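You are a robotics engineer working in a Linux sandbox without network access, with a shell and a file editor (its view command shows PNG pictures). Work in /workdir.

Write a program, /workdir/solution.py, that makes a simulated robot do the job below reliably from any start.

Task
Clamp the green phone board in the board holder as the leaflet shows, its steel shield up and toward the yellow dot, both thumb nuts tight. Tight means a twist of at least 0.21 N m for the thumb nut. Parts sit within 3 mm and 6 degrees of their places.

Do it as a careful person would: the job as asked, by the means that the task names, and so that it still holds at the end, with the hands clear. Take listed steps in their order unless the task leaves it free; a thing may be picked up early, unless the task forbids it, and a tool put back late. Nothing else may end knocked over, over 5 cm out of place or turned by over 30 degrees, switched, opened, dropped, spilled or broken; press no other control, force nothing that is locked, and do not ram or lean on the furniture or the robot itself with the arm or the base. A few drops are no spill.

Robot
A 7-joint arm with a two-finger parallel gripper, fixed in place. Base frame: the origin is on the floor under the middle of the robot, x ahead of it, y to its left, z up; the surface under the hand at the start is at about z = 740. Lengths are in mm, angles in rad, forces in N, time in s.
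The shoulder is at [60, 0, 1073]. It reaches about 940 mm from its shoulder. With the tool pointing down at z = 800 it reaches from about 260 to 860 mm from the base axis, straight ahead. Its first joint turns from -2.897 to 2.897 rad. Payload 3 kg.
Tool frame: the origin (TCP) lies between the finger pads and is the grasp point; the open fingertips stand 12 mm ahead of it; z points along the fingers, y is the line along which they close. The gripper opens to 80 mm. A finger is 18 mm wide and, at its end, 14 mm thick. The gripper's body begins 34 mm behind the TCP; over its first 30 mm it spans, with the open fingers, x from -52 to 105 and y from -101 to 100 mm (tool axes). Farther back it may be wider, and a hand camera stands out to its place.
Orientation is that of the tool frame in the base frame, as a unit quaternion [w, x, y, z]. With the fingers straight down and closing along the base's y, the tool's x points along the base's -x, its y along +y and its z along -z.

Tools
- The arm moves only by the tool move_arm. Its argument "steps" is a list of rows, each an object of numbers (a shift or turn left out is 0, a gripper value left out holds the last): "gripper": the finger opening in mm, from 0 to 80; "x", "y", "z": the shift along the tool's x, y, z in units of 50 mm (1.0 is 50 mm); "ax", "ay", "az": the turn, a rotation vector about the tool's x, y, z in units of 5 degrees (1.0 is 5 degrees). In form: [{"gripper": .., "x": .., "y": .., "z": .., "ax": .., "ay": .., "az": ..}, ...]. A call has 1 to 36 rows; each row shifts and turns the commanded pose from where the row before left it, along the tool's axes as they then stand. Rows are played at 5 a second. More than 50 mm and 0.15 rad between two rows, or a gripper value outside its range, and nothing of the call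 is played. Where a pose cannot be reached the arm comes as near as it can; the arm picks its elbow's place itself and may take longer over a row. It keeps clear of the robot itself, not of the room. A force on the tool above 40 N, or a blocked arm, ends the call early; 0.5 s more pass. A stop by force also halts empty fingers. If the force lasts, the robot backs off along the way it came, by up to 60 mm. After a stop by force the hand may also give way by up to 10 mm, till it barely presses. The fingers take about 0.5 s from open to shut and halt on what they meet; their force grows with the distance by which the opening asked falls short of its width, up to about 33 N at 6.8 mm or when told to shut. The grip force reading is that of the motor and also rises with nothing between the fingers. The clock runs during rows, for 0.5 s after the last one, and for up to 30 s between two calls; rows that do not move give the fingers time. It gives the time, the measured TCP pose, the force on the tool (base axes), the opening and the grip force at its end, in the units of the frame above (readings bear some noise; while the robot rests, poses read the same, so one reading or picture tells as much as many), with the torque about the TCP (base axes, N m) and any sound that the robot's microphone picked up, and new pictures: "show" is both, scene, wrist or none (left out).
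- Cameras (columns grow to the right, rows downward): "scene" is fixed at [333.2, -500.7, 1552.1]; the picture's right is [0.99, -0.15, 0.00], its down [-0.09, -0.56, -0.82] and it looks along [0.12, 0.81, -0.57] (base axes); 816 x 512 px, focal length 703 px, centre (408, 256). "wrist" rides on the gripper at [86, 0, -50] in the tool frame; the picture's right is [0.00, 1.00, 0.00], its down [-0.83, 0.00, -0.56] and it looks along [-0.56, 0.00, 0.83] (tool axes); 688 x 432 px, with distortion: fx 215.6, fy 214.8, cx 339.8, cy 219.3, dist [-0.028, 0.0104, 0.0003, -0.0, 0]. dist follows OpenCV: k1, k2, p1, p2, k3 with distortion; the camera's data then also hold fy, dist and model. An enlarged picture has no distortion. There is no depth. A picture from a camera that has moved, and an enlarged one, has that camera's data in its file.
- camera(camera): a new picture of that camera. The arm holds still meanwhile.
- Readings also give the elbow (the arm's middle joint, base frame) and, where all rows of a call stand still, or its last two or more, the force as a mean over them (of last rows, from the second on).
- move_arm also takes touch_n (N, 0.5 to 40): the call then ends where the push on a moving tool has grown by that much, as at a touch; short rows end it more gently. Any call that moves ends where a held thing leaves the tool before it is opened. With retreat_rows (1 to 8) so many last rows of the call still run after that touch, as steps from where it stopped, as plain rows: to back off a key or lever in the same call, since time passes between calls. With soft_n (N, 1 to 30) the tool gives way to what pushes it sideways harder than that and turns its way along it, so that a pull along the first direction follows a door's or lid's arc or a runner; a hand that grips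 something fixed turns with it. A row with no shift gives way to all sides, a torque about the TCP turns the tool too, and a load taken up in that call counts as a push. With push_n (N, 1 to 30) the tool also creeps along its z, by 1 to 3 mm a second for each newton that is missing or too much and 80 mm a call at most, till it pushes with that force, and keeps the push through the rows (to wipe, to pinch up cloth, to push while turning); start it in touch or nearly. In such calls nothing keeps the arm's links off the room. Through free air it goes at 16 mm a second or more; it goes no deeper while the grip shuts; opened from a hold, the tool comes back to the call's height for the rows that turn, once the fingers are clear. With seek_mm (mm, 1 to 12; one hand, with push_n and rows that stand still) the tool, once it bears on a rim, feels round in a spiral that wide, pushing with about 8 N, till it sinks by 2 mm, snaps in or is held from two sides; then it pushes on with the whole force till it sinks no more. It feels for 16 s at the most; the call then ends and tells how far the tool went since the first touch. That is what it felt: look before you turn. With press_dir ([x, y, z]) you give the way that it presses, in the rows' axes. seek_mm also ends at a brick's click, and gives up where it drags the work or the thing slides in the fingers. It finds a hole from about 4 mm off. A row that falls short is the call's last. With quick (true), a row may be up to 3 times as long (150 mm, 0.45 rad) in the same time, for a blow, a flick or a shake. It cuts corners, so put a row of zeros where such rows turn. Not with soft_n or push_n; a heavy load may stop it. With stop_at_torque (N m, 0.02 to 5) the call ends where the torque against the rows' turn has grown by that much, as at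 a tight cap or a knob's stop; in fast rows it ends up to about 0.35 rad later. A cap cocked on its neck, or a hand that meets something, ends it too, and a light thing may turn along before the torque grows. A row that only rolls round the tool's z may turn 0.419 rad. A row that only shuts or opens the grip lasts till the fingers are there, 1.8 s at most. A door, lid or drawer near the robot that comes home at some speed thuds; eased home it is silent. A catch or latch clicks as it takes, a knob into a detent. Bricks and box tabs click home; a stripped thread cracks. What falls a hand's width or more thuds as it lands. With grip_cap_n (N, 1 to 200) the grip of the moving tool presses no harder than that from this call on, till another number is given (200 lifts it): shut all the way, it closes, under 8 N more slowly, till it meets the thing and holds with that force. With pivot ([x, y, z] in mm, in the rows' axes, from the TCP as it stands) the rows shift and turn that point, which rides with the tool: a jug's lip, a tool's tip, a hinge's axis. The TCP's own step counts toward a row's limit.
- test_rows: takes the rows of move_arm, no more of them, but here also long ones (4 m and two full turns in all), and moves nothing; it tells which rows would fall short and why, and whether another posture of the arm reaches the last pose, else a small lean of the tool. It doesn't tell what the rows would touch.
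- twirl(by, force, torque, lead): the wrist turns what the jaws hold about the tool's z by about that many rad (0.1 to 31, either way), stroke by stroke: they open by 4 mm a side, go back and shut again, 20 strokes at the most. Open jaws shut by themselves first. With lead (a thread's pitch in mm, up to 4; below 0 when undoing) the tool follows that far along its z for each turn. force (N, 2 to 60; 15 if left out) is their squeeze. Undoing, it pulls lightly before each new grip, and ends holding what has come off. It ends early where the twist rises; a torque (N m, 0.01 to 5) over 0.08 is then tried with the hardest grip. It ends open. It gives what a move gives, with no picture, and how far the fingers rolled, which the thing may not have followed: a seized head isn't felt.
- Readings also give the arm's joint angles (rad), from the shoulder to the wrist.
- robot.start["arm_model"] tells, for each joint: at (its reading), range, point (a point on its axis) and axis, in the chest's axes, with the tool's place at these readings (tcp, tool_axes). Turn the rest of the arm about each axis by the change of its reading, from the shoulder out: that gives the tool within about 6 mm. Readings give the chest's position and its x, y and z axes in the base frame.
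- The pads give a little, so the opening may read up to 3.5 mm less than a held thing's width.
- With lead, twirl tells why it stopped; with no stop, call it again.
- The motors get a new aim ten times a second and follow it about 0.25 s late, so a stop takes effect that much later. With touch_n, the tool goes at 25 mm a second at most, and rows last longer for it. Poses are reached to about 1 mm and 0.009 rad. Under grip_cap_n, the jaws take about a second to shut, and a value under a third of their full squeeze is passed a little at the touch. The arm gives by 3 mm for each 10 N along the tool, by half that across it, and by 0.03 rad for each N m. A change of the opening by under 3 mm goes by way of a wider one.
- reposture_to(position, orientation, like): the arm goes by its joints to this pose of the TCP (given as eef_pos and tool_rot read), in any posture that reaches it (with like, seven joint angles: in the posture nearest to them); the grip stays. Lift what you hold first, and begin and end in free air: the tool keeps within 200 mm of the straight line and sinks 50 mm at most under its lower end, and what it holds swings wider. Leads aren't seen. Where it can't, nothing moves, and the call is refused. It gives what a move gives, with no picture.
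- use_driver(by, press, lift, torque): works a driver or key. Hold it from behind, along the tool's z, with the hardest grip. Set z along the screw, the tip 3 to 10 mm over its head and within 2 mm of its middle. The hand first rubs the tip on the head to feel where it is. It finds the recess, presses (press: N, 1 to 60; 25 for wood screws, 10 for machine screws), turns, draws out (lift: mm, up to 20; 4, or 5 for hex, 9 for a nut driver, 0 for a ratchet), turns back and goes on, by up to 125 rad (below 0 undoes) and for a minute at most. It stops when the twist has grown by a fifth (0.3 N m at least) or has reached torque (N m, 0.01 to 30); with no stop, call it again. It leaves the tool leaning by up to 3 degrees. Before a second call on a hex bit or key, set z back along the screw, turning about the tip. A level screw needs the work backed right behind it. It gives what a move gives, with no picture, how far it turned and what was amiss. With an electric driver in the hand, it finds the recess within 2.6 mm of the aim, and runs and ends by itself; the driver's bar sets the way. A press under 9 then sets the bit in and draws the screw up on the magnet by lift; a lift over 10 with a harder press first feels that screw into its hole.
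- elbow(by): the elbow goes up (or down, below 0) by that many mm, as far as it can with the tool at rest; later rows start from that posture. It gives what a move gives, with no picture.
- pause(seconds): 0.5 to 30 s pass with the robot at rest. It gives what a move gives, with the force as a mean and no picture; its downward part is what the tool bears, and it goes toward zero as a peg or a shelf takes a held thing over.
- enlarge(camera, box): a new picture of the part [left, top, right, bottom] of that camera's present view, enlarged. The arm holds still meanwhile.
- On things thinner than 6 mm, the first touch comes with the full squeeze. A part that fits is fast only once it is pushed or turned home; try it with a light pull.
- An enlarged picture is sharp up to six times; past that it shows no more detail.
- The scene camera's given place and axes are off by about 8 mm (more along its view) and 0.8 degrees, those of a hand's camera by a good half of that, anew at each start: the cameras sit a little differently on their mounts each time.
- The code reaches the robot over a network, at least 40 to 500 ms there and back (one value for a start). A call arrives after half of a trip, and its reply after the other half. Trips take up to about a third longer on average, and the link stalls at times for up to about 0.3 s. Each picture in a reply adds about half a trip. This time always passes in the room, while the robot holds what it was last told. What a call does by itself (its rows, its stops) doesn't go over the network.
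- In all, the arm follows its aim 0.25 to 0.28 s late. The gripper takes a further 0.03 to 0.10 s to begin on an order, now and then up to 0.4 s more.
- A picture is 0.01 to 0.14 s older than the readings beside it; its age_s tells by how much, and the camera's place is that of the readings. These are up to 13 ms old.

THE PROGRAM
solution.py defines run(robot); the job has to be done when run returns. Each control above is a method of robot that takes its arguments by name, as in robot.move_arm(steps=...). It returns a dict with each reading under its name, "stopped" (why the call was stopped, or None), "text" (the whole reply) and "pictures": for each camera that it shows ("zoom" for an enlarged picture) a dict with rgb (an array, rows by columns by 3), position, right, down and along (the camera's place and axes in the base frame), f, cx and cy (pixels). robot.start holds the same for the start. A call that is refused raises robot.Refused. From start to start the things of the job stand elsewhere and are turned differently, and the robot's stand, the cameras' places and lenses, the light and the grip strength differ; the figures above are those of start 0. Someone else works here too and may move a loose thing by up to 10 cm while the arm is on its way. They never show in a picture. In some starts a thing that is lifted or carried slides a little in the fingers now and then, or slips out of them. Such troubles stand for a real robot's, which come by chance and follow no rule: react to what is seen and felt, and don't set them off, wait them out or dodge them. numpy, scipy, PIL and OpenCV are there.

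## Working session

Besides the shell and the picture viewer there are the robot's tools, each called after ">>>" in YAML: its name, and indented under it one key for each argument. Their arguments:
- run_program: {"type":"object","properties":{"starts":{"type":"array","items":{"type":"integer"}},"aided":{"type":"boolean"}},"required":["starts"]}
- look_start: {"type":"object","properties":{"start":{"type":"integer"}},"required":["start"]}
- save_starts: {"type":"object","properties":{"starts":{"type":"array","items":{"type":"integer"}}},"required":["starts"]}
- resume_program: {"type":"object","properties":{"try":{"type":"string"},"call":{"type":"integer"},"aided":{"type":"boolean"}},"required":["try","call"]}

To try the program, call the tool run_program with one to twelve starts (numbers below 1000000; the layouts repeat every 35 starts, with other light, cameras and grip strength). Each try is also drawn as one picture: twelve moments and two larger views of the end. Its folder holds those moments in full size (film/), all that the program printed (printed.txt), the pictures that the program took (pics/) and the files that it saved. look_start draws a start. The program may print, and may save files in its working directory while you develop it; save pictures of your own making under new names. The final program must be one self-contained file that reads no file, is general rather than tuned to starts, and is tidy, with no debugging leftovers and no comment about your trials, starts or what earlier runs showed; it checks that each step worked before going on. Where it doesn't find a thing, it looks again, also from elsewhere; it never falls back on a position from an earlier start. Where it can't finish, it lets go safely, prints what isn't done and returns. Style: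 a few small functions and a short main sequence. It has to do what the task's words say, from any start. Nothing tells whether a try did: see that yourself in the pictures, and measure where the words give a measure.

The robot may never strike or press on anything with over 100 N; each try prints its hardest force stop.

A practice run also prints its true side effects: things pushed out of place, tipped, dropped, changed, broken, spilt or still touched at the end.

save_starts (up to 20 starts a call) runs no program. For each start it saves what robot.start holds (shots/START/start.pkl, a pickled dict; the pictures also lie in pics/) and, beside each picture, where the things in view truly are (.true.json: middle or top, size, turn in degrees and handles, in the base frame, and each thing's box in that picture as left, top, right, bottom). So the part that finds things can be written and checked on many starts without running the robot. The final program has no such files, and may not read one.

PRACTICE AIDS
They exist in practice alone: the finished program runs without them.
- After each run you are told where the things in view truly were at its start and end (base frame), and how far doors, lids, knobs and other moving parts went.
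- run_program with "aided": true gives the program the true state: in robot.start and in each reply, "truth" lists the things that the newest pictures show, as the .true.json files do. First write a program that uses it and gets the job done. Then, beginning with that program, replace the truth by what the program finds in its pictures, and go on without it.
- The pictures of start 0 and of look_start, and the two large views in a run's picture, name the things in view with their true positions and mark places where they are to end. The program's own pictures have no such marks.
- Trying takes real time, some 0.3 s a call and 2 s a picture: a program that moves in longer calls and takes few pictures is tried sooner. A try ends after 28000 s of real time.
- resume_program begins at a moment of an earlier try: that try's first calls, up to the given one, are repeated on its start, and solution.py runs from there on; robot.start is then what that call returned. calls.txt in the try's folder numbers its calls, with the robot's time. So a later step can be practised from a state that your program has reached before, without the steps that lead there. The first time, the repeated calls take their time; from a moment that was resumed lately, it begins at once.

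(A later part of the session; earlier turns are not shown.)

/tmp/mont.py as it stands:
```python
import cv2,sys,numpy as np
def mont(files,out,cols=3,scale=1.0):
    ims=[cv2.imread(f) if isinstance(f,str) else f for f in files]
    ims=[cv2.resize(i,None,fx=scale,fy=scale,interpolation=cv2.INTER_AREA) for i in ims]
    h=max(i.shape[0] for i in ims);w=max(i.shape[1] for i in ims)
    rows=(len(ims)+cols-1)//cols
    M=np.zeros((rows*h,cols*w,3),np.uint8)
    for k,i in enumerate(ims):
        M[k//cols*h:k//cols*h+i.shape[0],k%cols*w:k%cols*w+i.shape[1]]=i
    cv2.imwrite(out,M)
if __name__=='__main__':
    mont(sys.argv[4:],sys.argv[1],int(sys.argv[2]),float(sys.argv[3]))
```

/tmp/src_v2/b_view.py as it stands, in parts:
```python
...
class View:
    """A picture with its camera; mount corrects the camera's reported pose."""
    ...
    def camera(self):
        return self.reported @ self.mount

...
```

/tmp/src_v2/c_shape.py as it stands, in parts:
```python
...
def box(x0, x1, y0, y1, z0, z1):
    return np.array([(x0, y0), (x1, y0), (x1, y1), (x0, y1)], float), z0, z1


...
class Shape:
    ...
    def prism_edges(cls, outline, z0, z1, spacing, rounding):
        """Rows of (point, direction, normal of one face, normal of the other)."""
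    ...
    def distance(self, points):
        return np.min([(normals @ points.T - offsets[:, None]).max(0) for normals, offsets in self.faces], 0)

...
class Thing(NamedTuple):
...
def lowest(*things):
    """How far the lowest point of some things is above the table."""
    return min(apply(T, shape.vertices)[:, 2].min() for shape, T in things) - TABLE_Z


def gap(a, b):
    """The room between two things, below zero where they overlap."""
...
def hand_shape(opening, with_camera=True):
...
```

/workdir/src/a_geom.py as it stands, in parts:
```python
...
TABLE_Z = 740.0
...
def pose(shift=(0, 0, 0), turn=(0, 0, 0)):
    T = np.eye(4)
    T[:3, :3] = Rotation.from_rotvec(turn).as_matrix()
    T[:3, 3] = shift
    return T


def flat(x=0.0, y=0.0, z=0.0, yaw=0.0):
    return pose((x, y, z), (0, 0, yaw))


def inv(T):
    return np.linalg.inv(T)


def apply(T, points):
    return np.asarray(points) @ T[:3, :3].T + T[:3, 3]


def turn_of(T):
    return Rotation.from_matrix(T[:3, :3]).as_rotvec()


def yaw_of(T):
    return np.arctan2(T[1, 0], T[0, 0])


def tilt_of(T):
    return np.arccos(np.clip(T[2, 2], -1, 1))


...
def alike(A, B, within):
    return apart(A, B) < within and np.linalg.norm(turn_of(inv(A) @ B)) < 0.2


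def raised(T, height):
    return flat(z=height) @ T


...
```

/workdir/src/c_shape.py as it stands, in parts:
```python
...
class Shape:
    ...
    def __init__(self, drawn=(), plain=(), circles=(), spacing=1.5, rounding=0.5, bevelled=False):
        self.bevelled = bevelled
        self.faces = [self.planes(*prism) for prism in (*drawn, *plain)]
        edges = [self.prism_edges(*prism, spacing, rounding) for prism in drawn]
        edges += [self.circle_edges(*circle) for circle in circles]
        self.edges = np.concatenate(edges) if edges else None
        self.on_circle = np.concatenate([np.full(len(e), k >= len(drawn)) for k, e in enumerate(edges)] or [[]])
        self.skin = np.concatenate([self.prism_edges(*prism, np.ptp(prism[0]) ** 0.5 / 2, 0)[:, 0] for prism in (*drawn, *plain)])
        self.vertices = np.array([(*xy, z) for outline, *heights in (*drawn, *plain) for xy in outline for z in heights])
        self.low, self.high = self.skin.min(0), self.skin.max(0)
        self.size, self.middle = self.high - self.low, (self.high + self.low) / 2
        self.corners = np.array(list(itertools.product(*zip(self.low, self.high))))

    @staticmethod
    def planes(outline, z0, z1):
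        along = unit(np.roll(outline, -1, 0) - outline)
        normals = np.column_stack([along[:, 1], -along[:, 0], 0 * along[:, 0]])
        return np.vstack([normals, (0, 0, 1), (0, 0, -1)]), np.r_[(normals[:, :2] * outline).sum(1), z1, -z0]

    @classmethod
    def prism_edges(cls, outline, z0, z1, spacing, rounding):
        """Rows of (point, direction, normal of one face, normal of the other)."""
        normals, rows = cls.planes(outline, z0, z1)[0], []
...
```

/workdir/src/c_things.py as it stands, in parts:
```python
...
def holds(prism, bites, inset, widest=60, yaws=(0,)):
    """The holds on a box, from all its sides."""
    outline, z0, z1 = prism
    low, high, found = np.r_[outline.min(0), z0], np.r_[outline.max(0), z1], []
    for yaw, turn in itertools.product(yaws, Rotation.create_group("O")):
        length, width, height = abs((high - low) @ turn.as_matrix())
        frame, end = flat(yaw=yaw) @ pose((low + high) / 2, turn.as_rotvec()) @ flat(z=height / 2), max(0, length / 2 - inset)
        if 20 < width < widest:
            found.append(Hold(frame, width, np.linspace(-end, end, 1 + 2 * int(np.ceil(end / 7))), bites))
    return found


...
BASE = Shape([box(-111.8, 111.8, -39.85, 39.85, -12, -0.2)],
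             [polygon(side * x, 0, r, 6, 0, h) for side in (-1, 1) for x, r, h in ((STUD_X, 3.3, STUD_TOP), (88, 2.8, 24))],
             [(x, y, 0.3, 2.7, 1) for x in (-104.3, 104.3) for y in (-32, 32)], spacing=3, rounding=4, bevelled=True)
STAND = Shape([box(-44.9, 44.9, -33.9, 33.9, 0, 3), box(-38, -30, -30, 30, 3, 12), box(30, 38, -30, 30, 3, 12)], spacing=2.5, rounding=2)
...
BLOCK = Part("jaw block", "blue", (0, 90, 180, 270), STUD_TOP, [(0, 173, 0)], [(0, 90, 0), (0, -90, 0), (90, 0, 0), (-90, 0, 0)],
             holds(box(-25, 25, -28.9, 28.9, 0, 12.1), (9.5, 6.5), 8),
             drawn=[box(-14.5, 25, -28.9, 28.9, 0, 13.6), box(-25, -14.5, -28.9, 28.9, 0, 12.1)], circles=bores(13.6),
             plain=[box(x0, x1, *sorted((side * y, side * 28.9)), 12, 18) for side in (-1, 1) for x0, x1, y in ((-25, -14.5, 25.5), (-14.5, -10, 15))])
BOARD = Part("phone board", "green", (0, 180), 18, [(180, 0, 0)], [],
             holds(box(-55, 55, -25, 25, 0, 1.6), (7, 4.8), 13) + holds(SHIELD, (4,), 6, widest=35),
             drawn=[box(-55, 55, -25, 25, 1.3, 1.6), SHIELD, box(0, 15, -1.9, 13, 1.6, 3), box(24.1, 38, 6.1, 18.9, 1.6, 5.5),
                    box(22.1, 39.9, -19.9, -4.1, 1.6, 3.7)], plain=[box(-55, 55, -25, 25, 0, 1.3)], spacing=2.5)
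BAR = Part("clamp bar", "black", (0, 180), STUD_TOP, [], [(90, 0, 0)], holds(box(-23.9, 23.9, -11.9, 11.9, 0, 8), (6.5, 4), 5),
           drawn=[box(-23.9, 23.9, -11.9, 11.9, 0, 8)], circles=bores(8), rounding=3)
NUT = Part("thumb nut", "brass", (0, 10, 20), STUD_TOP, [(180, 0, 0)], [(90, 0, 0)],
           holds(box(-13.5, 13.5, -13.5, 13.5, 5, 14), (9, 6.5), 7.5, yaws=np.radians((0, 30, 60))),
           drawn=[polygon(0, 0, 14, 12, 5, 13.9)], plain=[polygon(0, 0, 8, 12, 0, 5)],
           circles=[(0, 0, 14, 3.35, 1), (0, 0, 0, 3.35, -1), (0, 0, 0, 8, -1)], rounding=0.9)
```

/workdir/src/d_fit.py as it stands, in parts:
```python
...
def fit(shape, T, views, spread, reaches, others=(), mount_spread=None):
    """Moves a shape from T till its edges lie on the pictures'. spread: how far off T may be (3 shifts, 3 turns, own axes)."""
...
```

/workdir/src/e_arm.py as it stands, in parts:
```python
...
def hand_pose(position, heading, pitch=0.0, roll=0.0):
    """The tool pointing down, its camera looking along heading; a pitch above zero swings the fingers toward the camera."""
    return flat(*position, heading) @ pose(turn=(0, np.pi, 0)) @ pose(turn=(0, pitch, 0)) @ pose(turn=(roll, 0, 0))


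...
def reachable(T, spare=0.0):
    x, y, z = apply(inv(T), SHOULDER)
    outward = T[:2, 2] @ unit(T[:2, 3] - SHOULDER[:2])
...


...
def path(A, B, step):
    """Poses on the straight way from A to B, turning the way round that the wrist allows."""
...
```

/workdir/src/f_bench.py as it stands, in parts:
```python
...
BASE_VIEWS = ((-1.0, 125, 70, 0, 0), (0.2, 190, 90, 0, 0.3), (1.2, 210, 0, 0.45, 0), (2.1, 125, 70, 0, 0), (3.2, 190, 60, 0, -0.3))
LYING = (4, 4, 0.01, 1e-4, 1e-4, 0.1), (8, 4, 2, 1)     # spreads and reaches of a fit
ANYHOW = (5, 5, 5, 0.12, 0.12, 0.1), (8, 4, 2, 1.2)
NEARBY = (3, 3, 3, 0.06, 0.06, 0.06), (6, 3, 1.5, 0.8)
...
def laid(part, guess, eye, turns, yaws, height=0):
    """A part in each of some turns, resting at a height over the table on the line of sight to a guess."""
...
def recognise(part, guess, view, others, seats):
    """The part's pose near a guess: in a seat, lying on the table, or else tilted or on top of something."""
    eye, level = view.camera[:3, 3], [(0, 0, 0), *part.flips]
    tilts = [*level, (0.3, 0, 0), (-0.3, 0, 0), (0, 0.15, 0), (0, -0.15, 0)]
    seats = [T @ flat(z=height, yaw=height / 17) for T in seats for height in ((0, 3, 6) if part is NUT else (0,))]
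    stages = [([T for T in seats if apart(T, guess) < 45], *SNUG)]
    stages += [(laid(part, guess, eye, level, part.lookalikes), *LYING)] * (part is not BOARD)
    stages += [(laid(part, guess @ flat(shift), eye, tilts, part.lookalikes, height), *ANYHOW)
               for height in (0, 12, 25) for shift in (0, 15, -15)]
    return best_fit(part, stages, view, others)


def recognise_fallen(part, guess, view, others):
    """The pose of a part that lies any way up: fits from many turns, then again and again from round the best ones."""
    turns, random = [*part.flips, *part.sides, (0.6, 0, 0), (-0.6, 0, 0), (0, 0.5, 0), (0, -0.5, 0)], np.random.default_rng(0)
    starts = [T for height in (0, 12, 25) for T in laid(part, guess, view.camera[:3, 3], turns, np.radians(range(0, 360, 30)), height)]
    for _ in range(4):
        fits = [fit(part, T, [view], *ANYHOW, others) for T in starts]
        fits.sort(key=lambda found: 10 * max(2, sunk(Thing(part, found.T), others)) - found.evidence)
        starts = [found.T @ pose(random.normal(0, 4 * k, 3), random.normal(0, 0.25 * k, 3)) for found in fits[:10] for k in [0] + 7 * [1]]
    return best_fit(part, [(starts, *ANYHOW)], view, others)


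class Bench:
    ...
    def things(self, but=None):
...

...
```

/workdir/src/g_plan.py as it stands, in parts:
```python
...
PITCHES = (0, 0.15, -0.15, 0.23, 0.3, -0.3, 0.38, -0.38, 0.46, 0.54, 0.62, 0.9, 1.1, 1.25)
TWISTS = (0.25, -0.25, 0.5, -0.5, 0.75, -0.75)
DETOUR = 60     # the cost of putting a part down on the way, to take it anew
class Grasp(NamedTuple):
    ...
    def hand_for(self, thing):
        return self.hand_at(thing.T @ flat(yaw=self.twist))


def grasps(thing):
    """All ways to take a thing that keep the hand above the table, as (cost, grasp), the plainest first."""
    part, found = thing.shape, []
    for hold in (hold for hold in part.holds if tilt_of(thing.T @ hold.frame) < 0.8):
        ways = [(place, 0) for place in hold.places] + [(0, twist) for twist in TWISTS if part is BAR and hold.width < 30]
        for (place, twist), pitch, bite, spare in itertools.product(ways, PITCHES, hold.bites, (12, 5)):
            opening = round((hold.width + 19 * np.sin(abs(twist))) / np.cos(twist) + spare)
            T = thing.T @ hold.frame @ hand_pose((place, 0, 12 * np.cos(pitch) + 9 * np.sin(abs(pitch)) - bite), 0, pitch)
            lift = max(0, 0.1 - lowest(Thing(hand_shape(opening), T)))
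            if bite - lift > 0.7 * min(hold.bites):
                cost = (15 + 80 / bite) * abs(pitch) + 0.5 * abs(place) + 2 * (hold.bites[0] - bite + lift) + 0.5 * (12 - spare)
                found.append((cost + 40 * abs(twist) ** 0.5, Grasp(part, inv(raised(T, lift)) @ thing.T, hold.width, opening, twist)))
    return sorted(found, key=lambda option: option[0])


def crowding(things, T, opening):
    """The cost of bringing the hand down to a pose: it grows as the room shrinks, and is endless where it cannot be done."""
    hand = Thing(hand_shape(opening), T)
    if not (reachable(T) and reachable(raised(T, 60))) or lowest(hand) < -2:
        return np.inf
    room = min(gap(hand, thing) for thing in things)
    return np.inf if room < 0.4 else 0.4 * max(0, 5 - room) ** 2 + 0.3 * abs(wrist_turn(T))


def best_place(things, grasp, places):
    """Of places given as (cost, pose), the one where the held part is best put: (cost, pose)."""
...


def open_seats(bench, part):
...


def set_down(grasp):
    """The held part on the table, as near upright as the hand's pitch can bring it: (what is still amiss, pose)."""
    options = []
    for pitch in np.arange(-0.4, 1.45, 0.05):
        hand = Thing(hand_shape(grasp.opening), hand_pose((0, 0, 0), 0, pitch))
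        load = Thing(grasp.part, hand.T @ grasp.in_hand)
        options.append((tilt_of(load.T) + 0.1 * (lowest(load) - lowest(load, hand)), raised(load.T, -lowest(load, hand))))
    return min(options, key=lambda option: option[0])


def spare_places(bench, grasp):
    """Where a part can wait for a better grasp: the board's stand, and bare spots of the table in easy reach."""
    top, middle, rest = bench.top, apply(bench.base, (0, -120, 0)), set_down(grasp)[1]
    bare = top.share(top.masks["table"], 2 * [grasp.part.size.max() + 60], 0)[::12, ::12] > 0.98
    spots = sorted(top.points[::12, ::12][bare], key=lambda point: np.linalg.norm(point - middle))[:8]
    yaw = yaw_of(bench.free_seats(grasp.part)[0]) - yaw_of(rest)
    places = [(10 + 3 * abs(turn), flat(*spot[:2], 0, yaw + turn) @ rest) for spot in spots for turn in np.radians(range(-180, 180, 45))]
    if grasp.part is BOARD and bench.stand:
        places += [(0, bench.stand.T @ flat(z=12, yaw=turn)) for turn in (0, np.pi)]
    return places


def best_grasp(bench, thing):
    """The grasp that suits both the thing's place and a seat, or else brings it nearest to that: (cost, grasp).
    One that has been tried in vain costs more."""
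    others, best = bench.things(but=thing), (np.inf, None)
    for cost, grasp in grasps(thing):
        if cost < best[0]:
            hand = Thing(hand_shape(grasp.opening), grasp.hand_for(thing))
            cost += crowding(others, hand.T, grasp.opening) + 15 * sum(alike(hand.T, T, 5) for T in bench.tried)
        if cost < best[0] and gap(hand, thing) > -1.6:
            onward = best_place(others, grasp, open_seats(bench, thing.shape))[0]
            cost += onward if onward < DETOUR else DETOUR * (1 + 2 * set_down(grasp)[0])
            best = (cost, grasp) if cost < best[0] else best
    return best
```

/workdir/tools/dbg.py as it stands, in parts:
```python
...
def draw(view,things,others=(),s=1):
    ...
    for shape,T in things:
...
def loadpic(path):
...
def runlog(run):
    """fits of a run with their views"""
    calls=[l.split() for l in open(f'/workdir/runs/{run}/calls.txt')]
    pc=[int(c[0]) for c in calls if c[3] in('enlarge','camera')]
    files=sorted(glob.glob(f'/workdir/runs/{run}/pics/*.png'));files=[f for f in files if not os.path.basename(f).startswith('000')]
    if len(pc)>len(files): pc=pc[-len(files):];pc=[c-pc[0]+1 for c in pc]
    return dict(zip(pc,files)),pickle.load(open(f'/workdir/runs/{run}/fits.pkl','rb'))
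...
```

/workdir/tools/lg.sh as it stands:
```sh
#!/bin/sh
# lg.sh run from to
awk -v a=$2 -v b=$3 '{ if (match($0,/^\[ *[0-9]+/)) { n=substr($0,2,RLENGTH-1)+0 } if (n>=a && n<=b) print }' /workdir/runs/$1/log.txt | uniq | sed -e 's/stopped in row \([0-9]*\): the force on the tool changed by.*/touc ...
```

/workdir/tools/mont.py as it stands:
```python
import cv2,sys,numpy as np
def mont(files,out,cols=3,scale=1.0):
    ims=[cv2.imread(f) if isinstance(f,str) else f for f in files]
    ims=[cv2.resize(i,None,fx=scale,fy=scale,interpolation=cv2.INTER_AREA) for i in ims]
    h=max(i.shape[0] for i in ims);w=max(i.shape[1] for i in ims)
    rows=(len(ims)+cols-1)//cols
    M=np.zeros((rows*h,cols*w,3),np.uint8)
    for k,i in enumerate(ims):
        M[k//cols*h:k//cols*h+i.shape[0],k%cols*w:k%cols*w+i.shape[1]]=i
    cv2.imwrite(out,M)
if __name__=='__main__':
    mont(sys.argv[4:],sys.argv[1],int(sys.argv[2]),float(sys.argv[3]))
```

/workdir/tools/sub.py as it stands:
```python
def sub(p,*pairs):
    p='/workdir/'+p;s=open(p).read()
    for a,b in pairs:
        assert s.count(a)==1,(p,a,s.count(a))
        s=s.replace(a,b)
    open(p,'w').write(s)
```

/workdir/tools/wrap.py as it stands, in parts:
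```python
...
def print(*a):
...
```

```bash
cd /workdir && f(){ tools/lg.sh $1 $2 $3 200 | grep -v -E "settle|feel 14|feel 4" | sed -e "s/stand \[.*//" -e "s/('p bar[^)]*),//g" -e "s/('board[^)]*),//g" -e "s/('b nut[^)]*),*//g"; }; n=$(grep "UPSET jaw" runs/017_start14/log.txt | cut -c2-5 | tr -d ' ]'); f 017_start14 $((n-12)) 460 | grep -v "grasp" | head -60; echo;  f 017_start6 160 380 | grep -v "grasp" | head -30
```

```text
[158 470.6] hold [-30.94 0.25 5.47 179.13 -28.83 -0.11] change [ 1.84 0 0.7 0.77 -1.83 -0.09] q=0.93/0.88 w 57.9
[158 470.6] ASIDE [ -0.92 5.91 179.81]
[159 477.6] LET GO q=0.93/0.88 [-170.11 -51.46 35.85 -174.93 86.97 8.36] 57.9 31.7 [ 203.82 -61.31 22.33 -178.86 23.25 179.93]
[160 479.3] feel 2.5 off [-0.4 -0.4 0.91] F [-0.4, -0.1, -0.5] [0.05, 0.03, -0.02] None
[163 483.3] UPSET jaw block [-168 -50 13 105 90 -71.]
[174 491.1] survey jaw block [('block', 236, -62, 4, 0, 7, -180),     ('b nu
Starting over: the jaw block is not seen where it should be
[187 565.1] survey jaw block [('block', 236, -62, 5, 0, 7, 180),     ('b nut
Starting over: the jaw block is not seen where it should be
[199 631.0] survey jaw block [('block', 235, -62, 4, 0, 7, -180),     ('b nut', -9,
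Starting over: the jaw block is not seen where it should be
[211 680.7] survey jaw block [('block', 235, -61, 3, 1, 7, -179),     ('b nu
Starting over: the jaw block is not seen where it should be
[225 734.5] survey jaw block [('block', 235, -63, 5, 0, 7, -180),     ('b nu
Starting over: the jaw block is not seen where it should be
[239 828.5] survey jaw block [('block', 236, -63, 4, 1, 7, -180),     ('b nu
[241 890.4] inspect [233.21 -61.28 -8.8 0.57 7.34 0.1 ] moved [ -1.57 -1.41 13.17 -0.04 -0.47 179.89] q=0.58/0.97
[243 908.8] inspect [233.33 -61.59 -8.93 0.54 7.26 0.3 ] moved [ 0.13 -0.32 -0.11 -0.03 -0.08 0.2 ] q=0.72/0.98
[250 918.6] hold [ 0.26 0.1 15.12 -90.02 0.29 179.87] change [-0.56 -0.03 -0.06 -0.08 -0.34 -0.49] q=0.60/0.98 w 49.8
Starting over: the jaw block has shifted in the fingers
[252 924.1] ASIDE [-89.98 -0.13 -0.29]
[253 930.3] LET GO q=0.32/0.08 [ 68.7 -8.23 48.91 -0.59 1.35 -11.33] 49.8 32.2 [-137.25 -99.53 23.45 -89.91 -0.09 -179.79]
[254 932.2] feel 2.5 off [ 2.1 -0.9 7.59] F [-0.4, -0.9, 0.1] [0.03, 0.04, -0.01] touch 6
[267 941.2] survey jaw block [('block', -135, -98, -8, 1, 8, -1),     ('b nu
[269 966.0] inspect [-135.88 -99.18 -9.08 0.48 7.28 0.32] moved [-0.42 -0.79 -1.21 -0.17 -0.53 1.25] q=0.70/0.97
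[271 971.2] inspect [-135.74 -99.17 -8.46 0.21 8.27 0.29] moved [ 0.06 0.01 0.62 -0.27 0.99 0 ] q=0.83/0.96
[281 984.5] hold [ -0.4 0.11 14.08 -0.51 -0.87 -179.66] change [ 0.05 -0.62 0.23 0.17 1.13 -0.4 ] q=0.73/0.80 w 57.9
[283 989.3] hold [ -0.21 0.08 14.55 -0.38 -0.28 -179.89] change [-0.04 0.09 -0.48 -0.13 -0.59 0.22] q=0.78/0.92 w 57.9
[287 995.1] feel 5 off [-0.09 0.45 24.05] F [0.2, -0.1, -1.0] [-0.01, 0.04, 0.01] touch 5
[288 997.1] feel 8 off [0.28 0.17 6.85] F [-0.9, -0.8, 0.8] [0.01, 0.01, 0.03] touch 7
[289 998.2] feel 11 off [0.32 0.39 6.75] F [-2.1, -1.2, 1.0] [0.07, -0.02, 0.0] touch 2
[290 999.3] feel 11 off [0.73 0.37 6.35] F [-3.8, -3.0, 10.6] [-0.08, 0.32, -0.06] None
[292 1001.9] hold [ -0.42 0.1 14.2 0.02 -1.8 179.85] change [-0.16 0.05 0.34 -0.39 1.53 0.27] q=0.75/0.90 w 58.0
[295 1007.5] feel 5 off [-0.09 0.19 6.94] F [-0.1, -0.2, -0.2] [0.05, 0.04, 0.02] touch 10
[296 1008.6] feel 8 off [0.03 0.72 7.14] F [0.8, 0.1, 0.3] [0.03, 0.03, 0.02] touch 2
[297 1010.0] feel 11 off [-0.29 0.71 6.74] F [-1.1, -0.1, 0.7] [-0.03, 0.03, 0.01] touch 2
[298 1011.4] feel 11 off [-0.33 0.62 6.64] F [-1.1, -0.4, 0.2] [0.01, 0.07, -0.02] touch 2
[300 1013.8] hold [ -0.67 0.12 14.02 0.09 -3.35 179.84] change [-0.13 -0.01 0.17 -0.07 1.55 0.01] q=0.77/0.91 w 58.0
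[303 1018.6] feel 5 off [-0.22 -0.36 24.87] F [-1.8, -0.1, -1.3] [0.0, 0.0, -0.03] touch 6
[304 1020.8] feel 8 off [-0.05 -0.15 7.57] F [-0.8, 0.2, 0.7] [0.01, 0.02, 0.02] touch 7
[305 1022.2] feel 11 off [-0.03 -0.18 7.07] F [-1.4, -0.2, 0.4] [-0.01, 0.01, -0.01] touch 2
[306 1023.5] feel 11 off [0.58 0.25 6.67] F [-0.4, 1.0, 1.4] [0.02, 0.01, 0.02] touch 2
[308 1025.9] hold [ -0.85 0.12 13.9 0.03 -4.71 -179.96] change [-0.16 -0.05 0.1 0.05 1.36 -0.21] q=0.79/0.92 w 58.0
[313 1033.0] feel 5 off [ 0.3 0.99 24.66] F [-0.6, 0.0, 0.3] [0.0, 0.03, -0.02] touch 5
[314 1035.2] feel 8 off [0.19 0.59 7.16] F [-0.6, -1.0, 0.7] [-0.01, 0.05, 0.01] touch 7
[315 1036.6] feel 11 off [0.38 0.44 6.96] F [0.7, -0.2, 0.8] [-0.02, 0.05, -0.04] touch 2
[316 1037.9] feel 11 off [0.17 0.47 7.26] F [0.1, -0.3, 2.4] [0.0, 0.09, 0.04] touch 2
Starting over: the jaw block has to be taken anew
[316 1037.9] ASIDE [179.97 -1.02 -0.04]
[317 1043.3] LET GO q=0.79/0.92 [69.5 -0.47 51.74 0.16 1.23 -0.44] 58.0 31.5 [-185.71 -14 20.76 0.05 -5.81 -179.94]
[318 1045.0] feel 2.5 off [-1.8 1 7.17] F [0.5, 0.5, 1.3] [0.02, 0.04, 0.01] touch 5
[331 1053.9] survey jaw block [('block', -186, -14, -7, 0, 8, 0),     ('b nut', -9,
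[333 1085.7] inspect [-186.31 -14.62 -9.4 -0.4 8.21 -0.21] moved [-0.06 -0.5 -2.23 -0.19 0.25 -0.07] q=0.63/0.90
[343 1099.0] hold [ 0.82 -0.07 13.58 179.66 0.88 -179.83] change [-0.51 0.18 1.1 0.22 0.92 0.17] q=0.58/0.79 w 57.9
[345 1108.0] hold [ 0.97 -0.08 13.45 179.85 1.04 -179.85] change [-0.19 0.02 0.14 -0.19 0.15 -0.02] q=0.62/0.76 w 57.9
[347 1111.6] feel 5 off [-0.03 -0.5 37.36] F [-0.3, -0.4, -1.3] [0.0, 0.05, -0.01] touch 2
[348 1113.5] feel 8 off [-0.09 0.36 23.96] F [0.3, -1.2, -0.7] [-0.03, -0.03, 0.04] touch 6
[349 1115.3] feel 11 off [-0.13 0.44 7.46] F [-3.1, -2.2, 0.4] [-0.01, -0.06, 0.05] touch 6
[350 1116.7] feel 11 off [0.23 0.87 7.06] F [-3.0, -1.0, 1.3] [-0.02, -0.06, 0.02] touch 2
[352 1119.2] hold [ 0.94 -0.08 13.37 179.88 1.67 -179.85] change [-0.11 0 0.09 -0.02 0.63 0 ] q=0.62/0.76 w 57.9

[162 502.2] UPSET jaw block [ 206 -147 12 -56 90 114.]
[173 512.9] survey jaw block [('block', 200, 70, 4, 0, 7, -180),     ('b nut', -17
[175 554.1] inspect [ 199.16 70.34 4.56 0.26 6.59 -179.77] moved [-0.65 0.09 -0.05 0.17 0.34 0 ] q=0.62/0.98
[181 563.3] hold [ 0.22 20.75 -4.69 89.94 -21.85 0.11] change [ 0.27 0.11 -0.49 -0.29 -0.04 -0.32] q=0.62/0.99 w 49.9
Starting over: the jaw block has to be taken anew
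[181 563.3] ASIDE [-90.1 -0.04 77.94]
[182 574.9] LET GO q=0.62/0.99 [199.98 70.5 29.56 0.49 6.5 179.86] 49.9 41.3 [ 218.98 -151.15 54.65 -0.11 -79.99 179.99]
[183 576.6] feel 2.5 off [0.1 0.3 0.96] F [-0.7, 0.5, -0.7] [0.01, 0.02, 0.0] None
[236 725.1] survey jaw block [     ('block', 248, -15
[238 821.8] inspect [ 247.99 -151.55 17.72 89.16 0.34 -90.29] moved [-0.99 0.3 0.27 0.08 0.15 -0.03] q=0.73/0.97
[248 836.2] hold [ 0.06 -34.15 5.15 92.24 -68.1 177.97] change [-0.03 -0.2 0.54 -0.1 0.73 0.31] q=0.72/0.97 w 49.8
Starting over: the jaw block has to be taken anew
[248 836.2] ASIDE [ 89.44 0.63 -16.55]
[249 842.5] LET GO q=0.72/0.97 [ 246.84 -151.11 42.05 88.52 0.26 -90.08] 49.8 41.1 [ 187.03 52.82 32.19 135.48 -51.93 -179.93]
[250 844.5] feel 2.5 off [ 0 -0.3 7.82] F [0.1, -0.2, 0.1] [0.04, 0.09, 0.02] touch 7
[264 861.3] survey jaw block [('block', 165, 76, 4, 45, 7, -180),    ] 
[266 908.7] inspect [166.24 76.43 4.8 44.31 6.9 179.72] moved [ 0.57 0.44 -0.49 0.22 -0.02 -0.35] q=0.69/0.98
[273 919.7] hold [ -0.58 0.16 -7.34 179.76 -17.71 0.41] change [ 0.18 -0.24 -0.15 -0.21 -0.14 0.28] q=0.61/0.95 w 57.9
Starting over: the jaw block has to be taken anew
[273 919.7] ASIDE [ -0.57 77.87 179.83]
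[274 927.1] LET GO q=0.61/0.95 [ 166.4 76.53 29.23 44.48 7.02 -179.97] 57.9 40.9 [ 219.68 -150.68 37.38 179.9 -60.36 -179.62]
[275 928.8] feel 2.5 off [-0.1 -0.1 12.1] F [-1.1, 0.2, -0.4] [0.01, 0.0, -0.01] touch 5
[328 1081.2] survey jaw block [    ('block', 318, -194, 15, 39, 0, -90), ('block',
[330 1175.4] inspect [ 218.41 -151.31 13.35 -77.78 89.62 102.54] moved [ 0.15 -0.11 2.22 0.87 -6.2 0.13] q=0.83/0.94
[340 1190.1] hold [ -28.86 0.16 6.2 0.08 -67.84 -179.65] change [-0.69 -0.59 0.19 -0.28 -0.19 -0.24] q=0.84/0.97 w 57.8
Starting over: the jaw block has to be taken anew
[340 1190.1] ASIDE [179.57 16.28 -0.25]
[342 1205.7] LET GO q=0.84/0.97 [ 217.77 -150.27 37.94 -92.71 89.8 87.38] 57.8 41.0 [ 170.69 68.53 29.71 0.18 -51.14 -179.79]
[343 1207.9] feel 2.5 off [-0.2 -0.1 2.21] F [-0.7, -0.3, 1.4] [-0.08, 0.02, 0.01] touch 6
[365 1247.8] survey jaw block [('block', 197, 69, -12, 0),     ('b nut', 254, -27
```

```bash
cd /workdir && cat > tools/t5.py <<'E'
exec(open('/workdir/tools/dbg.py').read())
run='017_start14';files,log=runlog(run);ims=[]
base=[e for e in log if e['name']=='base'][-1]['r'][0]
for c in (176,241,269,271,333,281):
    es=[e for e in log if e['call']==c]
    if not es: print(c,'none');continue
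    v=View(loadpic(files[c]),es[0]['r'][-1],es[0]['opening'])
    b=max(es,key=lambda e:e['r'][3])['r'][0]
    g=flat(*apply(b,BLOCK.middle),yaw_of(b))
    up=[e for e in es if tilt_of(e['r'][0])<1]
    if c!=281: F=sorted([fit(BLOCK,T,[v],*LYING) for T in laid(BLOCK,g,v.camera[:3,3],BLOCK.flips,BLOCK.lookalikes)],key=lambda f:-f.evidence)
    else: F=[fit(BLOCK,b@pose((0,0,13.6),(np.pi,0,0)),[v],*NEARBY)]
    print(c,'flipped',np.round(F[0][1:4],2),'upright',up and np.round(max(up,key=lambda e:e['r'][3])['r'][1:4],2))
    ims.append(draw(v,[(BLOCK,F[0].T)]))
while len(ims)%2: ims.append(ims[0]*0)
cv2.imwrite('/tmp/n.png',np.vstack([np.hstack(ims[k:k+2]) for k in range(0,len(ims),2)]))
E
sed -i 's/up and np.round(\(.*\),2))$/np.round(\1,2) if up else None)/' tools/t5.py; OMP_NUM_THREADS=1 python tools/t5.py
```

```text
176 flipped [0. 0. 0.] upright [ 0.55  0.63 33.9 ]
241 flipped [0. 0. 0.] upright [ 0.58  0.97 59.76]
269 flipped [0. 0. 0.] upright [ 0.7   0.97 89.59]
271 flipped [0. 0. 0.] upright [  0.83   0.96 107.5 ]
333 flipped [0. 0. 0.] upright [ 0.63  0.9  70.35]
281 flipped [0. 0. 0.] upright [ 0.73  0.8  66.81]
```

View /tmp/n.png

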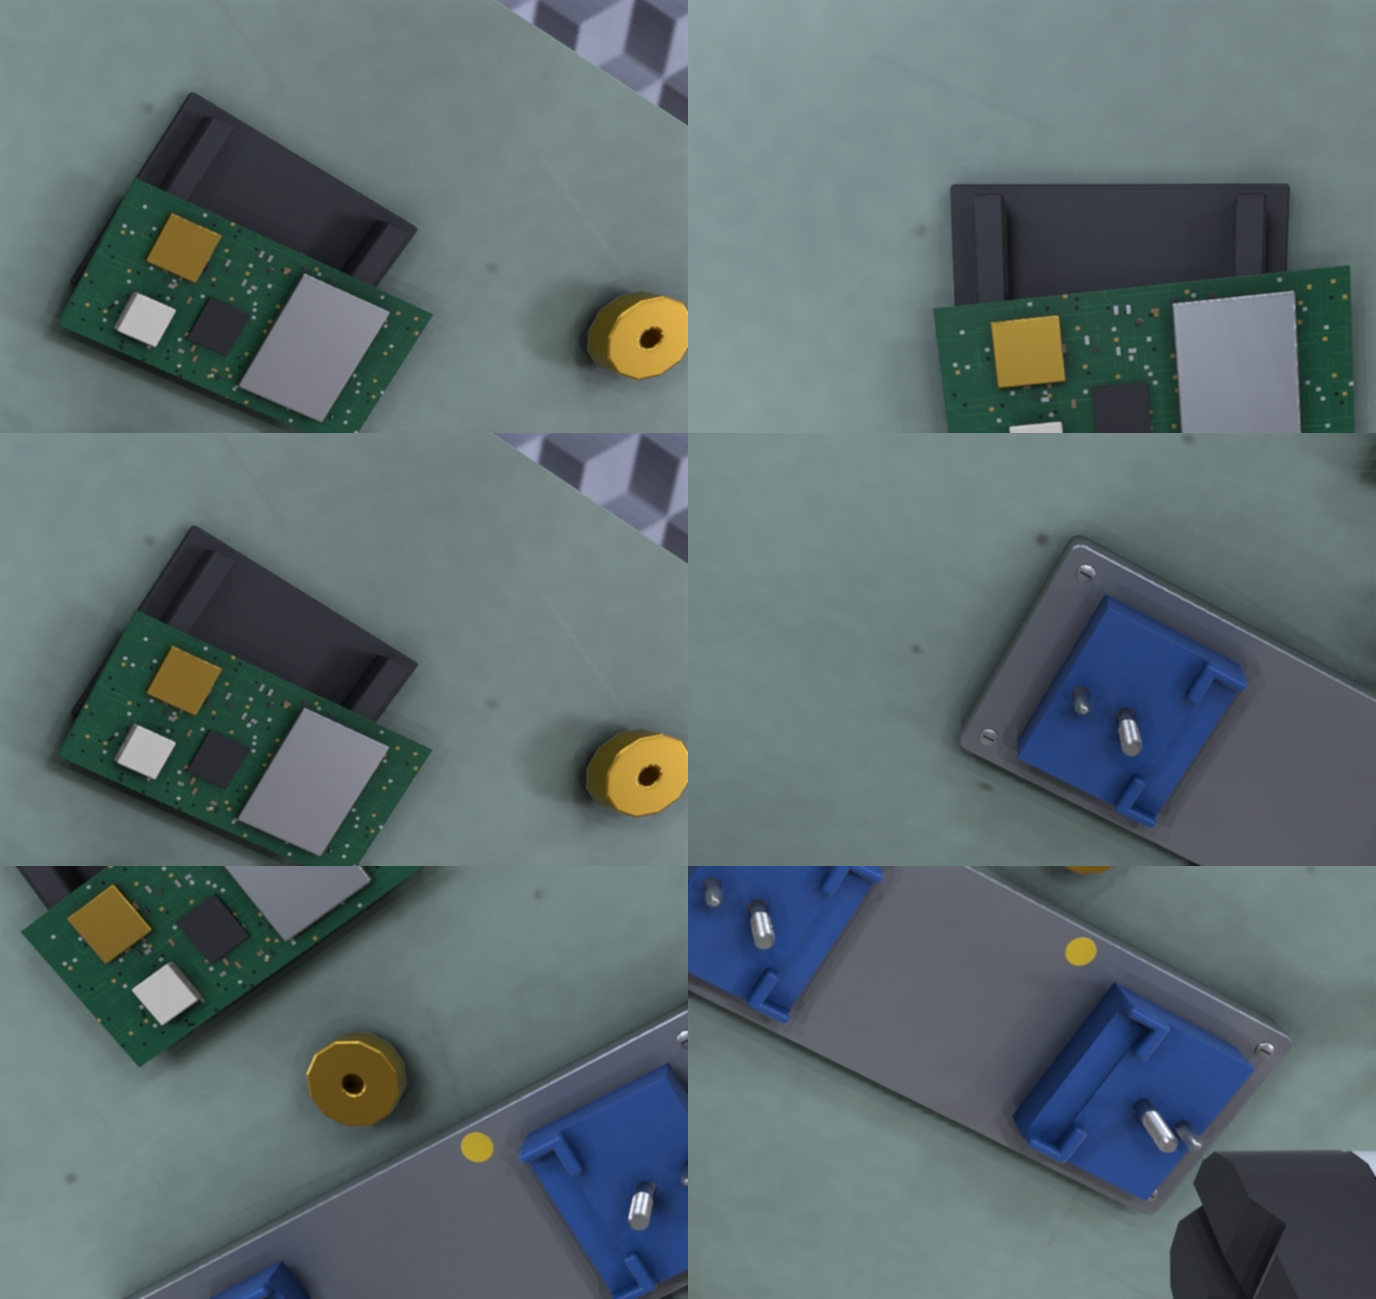

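```bash
cd /workdir && python - <<'E'
exec(open('/workdir/tools/sub.py').read())
sub('tools/dbg.py',("files=sorted(glob.glob(f'/workdir/runs/{run}/pics/*.png'));files=[f for f in files if not os.path.basename(f).startswith('000')]",
"files=sorted(glob.glob(f'/workdir/runs/{run}/pics/*.png'),key=lambda f:int(os.path.basename(f).split('_')[0]));files=[f for f in files if not os.path.basename(f).startswith('000_')]"))
E
ls runs/017_start14/pics/*.png | wc -l; grep -c -E "enlarge|camera" runs/017_start14/calls.txt; OMP_NUM_THREADS=1 python tools/t5.py
```

```text
987
985
176 flipped [ 0.47  0.64 16.79] upright [ 0.55  0.63 33.9 ]
241 flipped [ 0.49  0.98 41.85] upright [ 0.58  0.97 59.76]
269 flipped [ 0.56  0.99 63.89] upright [ 0.7   0.97 89.59]
271 flipped [  0.7    0.99 103.2 ] upright [  0.83   0.96 107.5 ]
333 flipped [ 0.58  0.98 68.32] upright [ 0.63  0.9  70.35]
281 flipped [ 0.62  0.98 75.35] upright [ 0.73  0.8  66.81]
```

View /tmp/n.png

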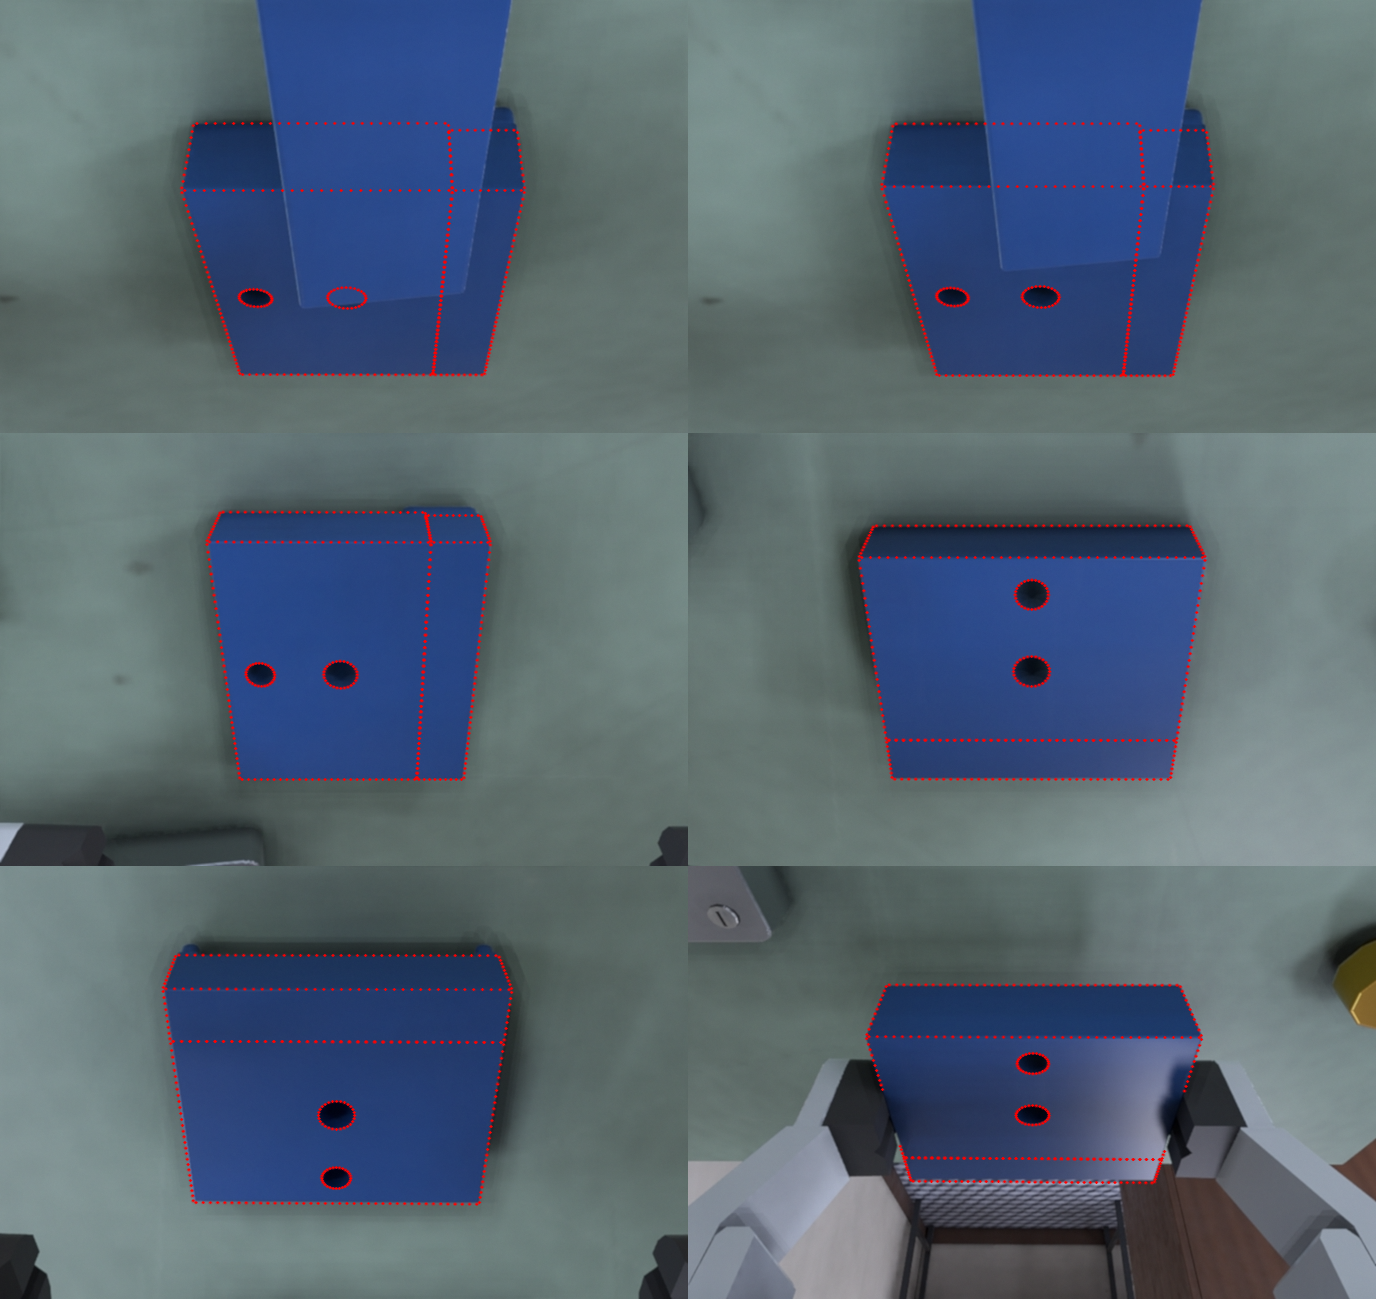

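```bash
cd /workdir && python - <<'E'
exec(open('/workdir/tools/sub.py').read())
sub('src/a_geom.py',("T[:3, :3] = Rotation.from_rotvec(turn).as_matrix()","T[:3, :3] = cv2.Rodrigues(np.array(turn, float))[0]"))
sub('src/c_shape.py',
("        edges = [self.prism_edges(*prism, spacing, rounding) for prism in drawn]\n","        edges = [self.without_seams(self.prism_edges(*prism, spacing, rounding)) for prism in drawn]\n"),
('''    @staticmethod
    def circle_edges''','''    def without_seams(self, edges):
        """Leaves out the edges where one prism goes on flush into the next."""
        filled = sum(self.distance(edges[:, 0] + a * edges[:, 2] + b * edges[:, 3]) < 0 for a in (-0.1, 0.1) for b in (-0.1, 0.1))
        return edges[(filled % 2 == 1) | ((edges[:, 2] * edges[:, 3]).sum(1) > 0.1)]

    @staticmethod
    def circle_edges'''))
sub('src/c_things.py',
("1 + 2 * int(np.ceil(end / 7))), bites))","1 + 2 * int(np.ceil(end / 7))), bites if height < 20 else (21, 19)))"),
('"""The holds on a box, from all its sides."""','"""The holds on a box, from all its sides; where it stands tall, the fingers reach deeper."""'),
("STUD_TOP, [], [(90, 0, 0)], holds(box(-23.9, 23.9, -11.9, 11.9, 0, 8), (6.5, 4), 5),","STUD_TOP, [], [(90, 0, 0), (0, 90, 0), (0, -90, 0)],\n           holds(box(-23.9, 23.9, -11.9, 11.9, 0, 8), (6.5, 4), 5),"),
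("[(180, 0, 0)], [(90, 0, 0)],\n           holds(box(-13.5","[(180, 0, 0)], [(90, 0, 0), (89.6, -11.8, 11.8)],\n           holds(box(-13.5"))
sub('src/f_bench.py',
('''    stages += [(laid(part, guess @ flat(shift), eye, tilts''','''    stages += [(laid(part, guess, eye, part.sides, ALL_ROUND), *ANYHOW)]
    stages += [(laid(part, guess @ flat(shift), eye, tilts'''),
("turns, np.radians(range(0, 360, 30)), height)]","turns, ALL_ROUND, height)]"),
("LYING = (4, 4,","ALL_ROUND = np.radians(range(0, 360, 30))\nLYING = (4, 4,"),
("in a seat, lying on the table, or else tilted","in a seat, lying or standing on the table, or else tilted"))
s=open('src/g_plan.py').read()
a,b=s.index('def set_down'),s.index('def spare_places')
s=s[:a]+'''def set_down(grasp):
    """The held part on the table, as near upright as the hand's pitch can bring it: (what is still amiss, pose)."""
    loads = PITCHED_HANDS @ grasp.in_hand
    hand, part = ((poses[:, 2, :3] @ shape.vertices.T + poses[:, 2, 3:]).min(1)
                  for shape, poses in ((hand_shape(grasp.opening), PITCHED_HANDS), (grasp.part, loads)))
    amiss = np.arccos(np.clip(loads[:, 2, 2], -1, 1)) + 0.1 * np.maximum(0, part - hand)
    best = amiss.argmin()
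    return amiss[best], raised(loads[best], TABLE_Z - min(hand[best], part[best]))


'''+s[b:]
a=s.index('def best_grasp')
s=s[:a]+'''def best_grasp(bench, thing):
    """The grasp that suits both the thing's place and a seat, or else brings it nearest to that: (cost, grasp).
    One that has been tried in vain costs more."""
    others, seats, best = bench.things(but=thing), open_seats(bench, thing.shape), (np.inf, None)
    for cost, grasp in grasps(thing):
        hand, detour = Thing(hand_shape(grasp.opening), grasp.hand_for(thing)), DETOUR * (1 + 2 * set_down(grasp)[0])
        if cost + detour * (detour > 1.5 * DETOUR) < best[0]:
            cost += crowding(others, hand.T, grasp.opening) + 15 * sum(alike(hand.T, T, 5) for T in bench.tried)
            if cost < best[0] and gap(hand, thing) > -1.6:
                cost += min(detour, best_place(others, grasp, seats)[0])
                best = (cost, grasp) if cost < best[0] else best
    return best


'''
open('src/g_plan.py','w').write(s)
sub('src/g_plan.py',
("TWISTS = (","PITCHED_HANDS = np.array([hand_pose((0, 0, 0), 0, pitch) for pitch in np.arange(-0.4, 1.45, 0.05)])\nTWISTS = ("),
("found.append((cost + 40 * abs(twist) ** 0.5, Grasp(part, inv(raised(T, lift)) @ thing.T, hold.width, opening, twist)))",
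 "cost += 40 * abs(twist) ** 0.5 + 20 * tilt_of(thing.T @ hold.frame)\n                found.append((cost, Grasp(part, inv(raised(T, lift)) @ thing.T, hold.width, opening, twist)))"),
("if not (reachable(T) and reachable(raised(T, 60))) or lowest(hand) < -2:","if lowest(hand) < -2 or not (reachable(T) and reachable(raised(T, 60))):"))
E
python - <<'E'
exec(open('/workdir/tools/dbg.py').read())
print(np.degrees(turn_of(pose(turn=(np.pi/2,0,0))@flat(yaw=np.radians(15)))))
print([(p.name,len(p.edges),int(p.on_circle.sum()),len(p.on_circle)) for p in (BLOCK,BOARD,BAR,NUT)],len(STAND.edges),len(BASE.edges))
E
export OMP_NUM_THREADS=1 OPENBLAS_NUM_THREADS=1; python tools/t5.py; python tools/flip0.py "thumb nut" "jaw block" | cut -c1-200
```

```text
[ 89.44 -11.77  11.77]
[('jaw block', 490, 112, 490), ('phone board', 488, 0, 488), ('clamp bar', 312, 112, 312), ('thumb nut', 312, 84, 312)] 512 528
176 flipped [ 0.71  0.64 62.58] upright [ 0.55  0.63 33.9 ]
241 flipped [ 0.74  0.98 87.28] upright [ 0.58  0.97 59.76]
269 flipped [  0.84   0.99 107.8 ] upright [ 0.7   0.97 89.59]
271 flipped [  0.93   0.99 134.46] upright [  0.83   0.96 107.5 ]
333 flipped [ 0.78  0.99 99.66] upright [ 0.63  0.9  70.35]
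281 flipped [  0.84   0.98 102.72] upright [ 0.73  0.8  66.81]
thumb nut [55. 84. 15.] | cost 304 tilt 180 handtilt 17 -> 108 air 0.0 0.7s | cost 118 tilt 90 handtilt 22 -> 22 air 0.0 0.1s | cost 0 tilt 0 handtilt 0 -> 0 air 0.0 0.4s SEAT
thumb nut [  5. -77.  52.] | cost 292 tilt 180 handtilt 22 -> 104 air 0.0 0.4s | cost 121 tilt 90 handtilt 52 -> 18 air 0.1 0.1s | cost 0 tilt 0 handtilt 0 -> 0 air 0.0 0.5s SEAT
thumb nut [-95.  85. -67.] | cost 354 tilt 180 handtilt 22 -> 135 air 0.0 0.5s | cost 290 tilt 180 handtilt 22 -> 104 air 0.0 0.5s | cost 21 tilt 90 handtilt 52 -> 21 air 0.0 0.1s SEAT
thumb nut [-166. -109.  -72.] | cost 290 tilt 180 handtilt 22 -> 104 air 0.0 0.4s | cost 119 tilt 90 handtilt 22 -> 22 air 0.0 0.1s | cost 0 tilt 0 handtilt 0 -> 0 air 0.0 0.4s SEAT
thumb nut [177.  93.  -9.] | cost 290 tilt 180 handtilt 22 -> 104 air 0.0 0.4s | cost 119 tilt 90 handtilt 22 -> 22 air -0.0 0.1s | cost 0 tilt 0 handtilt 0 -> 0 air 0.0 0.4s SEAT
thumb nut [ 122.  -84. -175.] | cost 290 tilt 180 handtilt 22 -> 104 air 0.0 0.6s | cost 7 tilt 90 handtilt 17 -> 27 air 0.0 0.0s SEAT
thumb nut [ 15.  87. 133.] | cost 291 tilt 180 handtilt 22 -> 104 air 0.0 0.4s | cost 6 tilt 90 handtilt 17 -> 27 air 0.0 0.0s SEAT
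thumb nut [ 50. -80. -81.] | cost 290 tilt 180 handtilt 22 -> 104 air 0.0 0.5s | cost 7 tilt 90 handtilt 17 -> 27 air 0.0 0.0s SEAT
jaw block [  55.   84. -165.] | cost 283 tilt 173 handtilt 7 -> 100 air 0.0 0.4s | cost 102 tilt 90 handtilt 22 -> 17 air 0.0 0.0s | cost 2 tilt 0 handtilt 0 -> 0 air 0.0 0.3s SEAT
jaw block [   5.  -77. -128.] | cost 263 tilt 173 handtilt 23 -> 81 air 0.0 0.3s | cost 101 tilt 90 handtilt 63 -> 10 air -0.0 0.0s | cost 2 tilt 0 handtilt 0 -> 0 air 0.0 0.3s SEAT
jaw block [-95.  85. 113.] none
jaw block [-166. -109.  108.] | cost 246 tilt 173 handtilt 23 -> 78 air 0.0 0.3s | cost 102 tilt 90 handtilt 63 -> 10 air 0.0 0.0s | cost 2 tilt 0 handtilt 0 -> 0 air 0.0 0.3s SEAT
jaw block [177.  93. 171.] | cost 245 tilt 173 handtilt 23 -> 78 air -0.0 0.3s | cost 101 tilt 90 handtilt 63 -> 10 air 0.0 0.0s | cost 2 tilt 0 handtilt 0 -> 0 air 0.0 0.3s SEAT
jaw block [122. -84.   5.] | cost 245 tilt 173 handtilt 23 -> 78 air -0.0 0.3s | cost 102 tilt 90 handtilt 22 -> 17 air 0.0 0.0s | cost 2 tilt 0 handtilt 0 -> 0 air 0.0 0.3s SEAT
jaw block [ 15.  87. -47.] none
jaw block [ 50. -80.  99.] | cost 261 tilt 173 handtilt 15 -> 87 air 0.0 0.4s | cost 107 tilt 90 handtilt 22 -> 17 air 0.0 0.0s | cost 2 tilt 0 handtilt 0 -> 0 air 0.0 0.3s SEAT
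```

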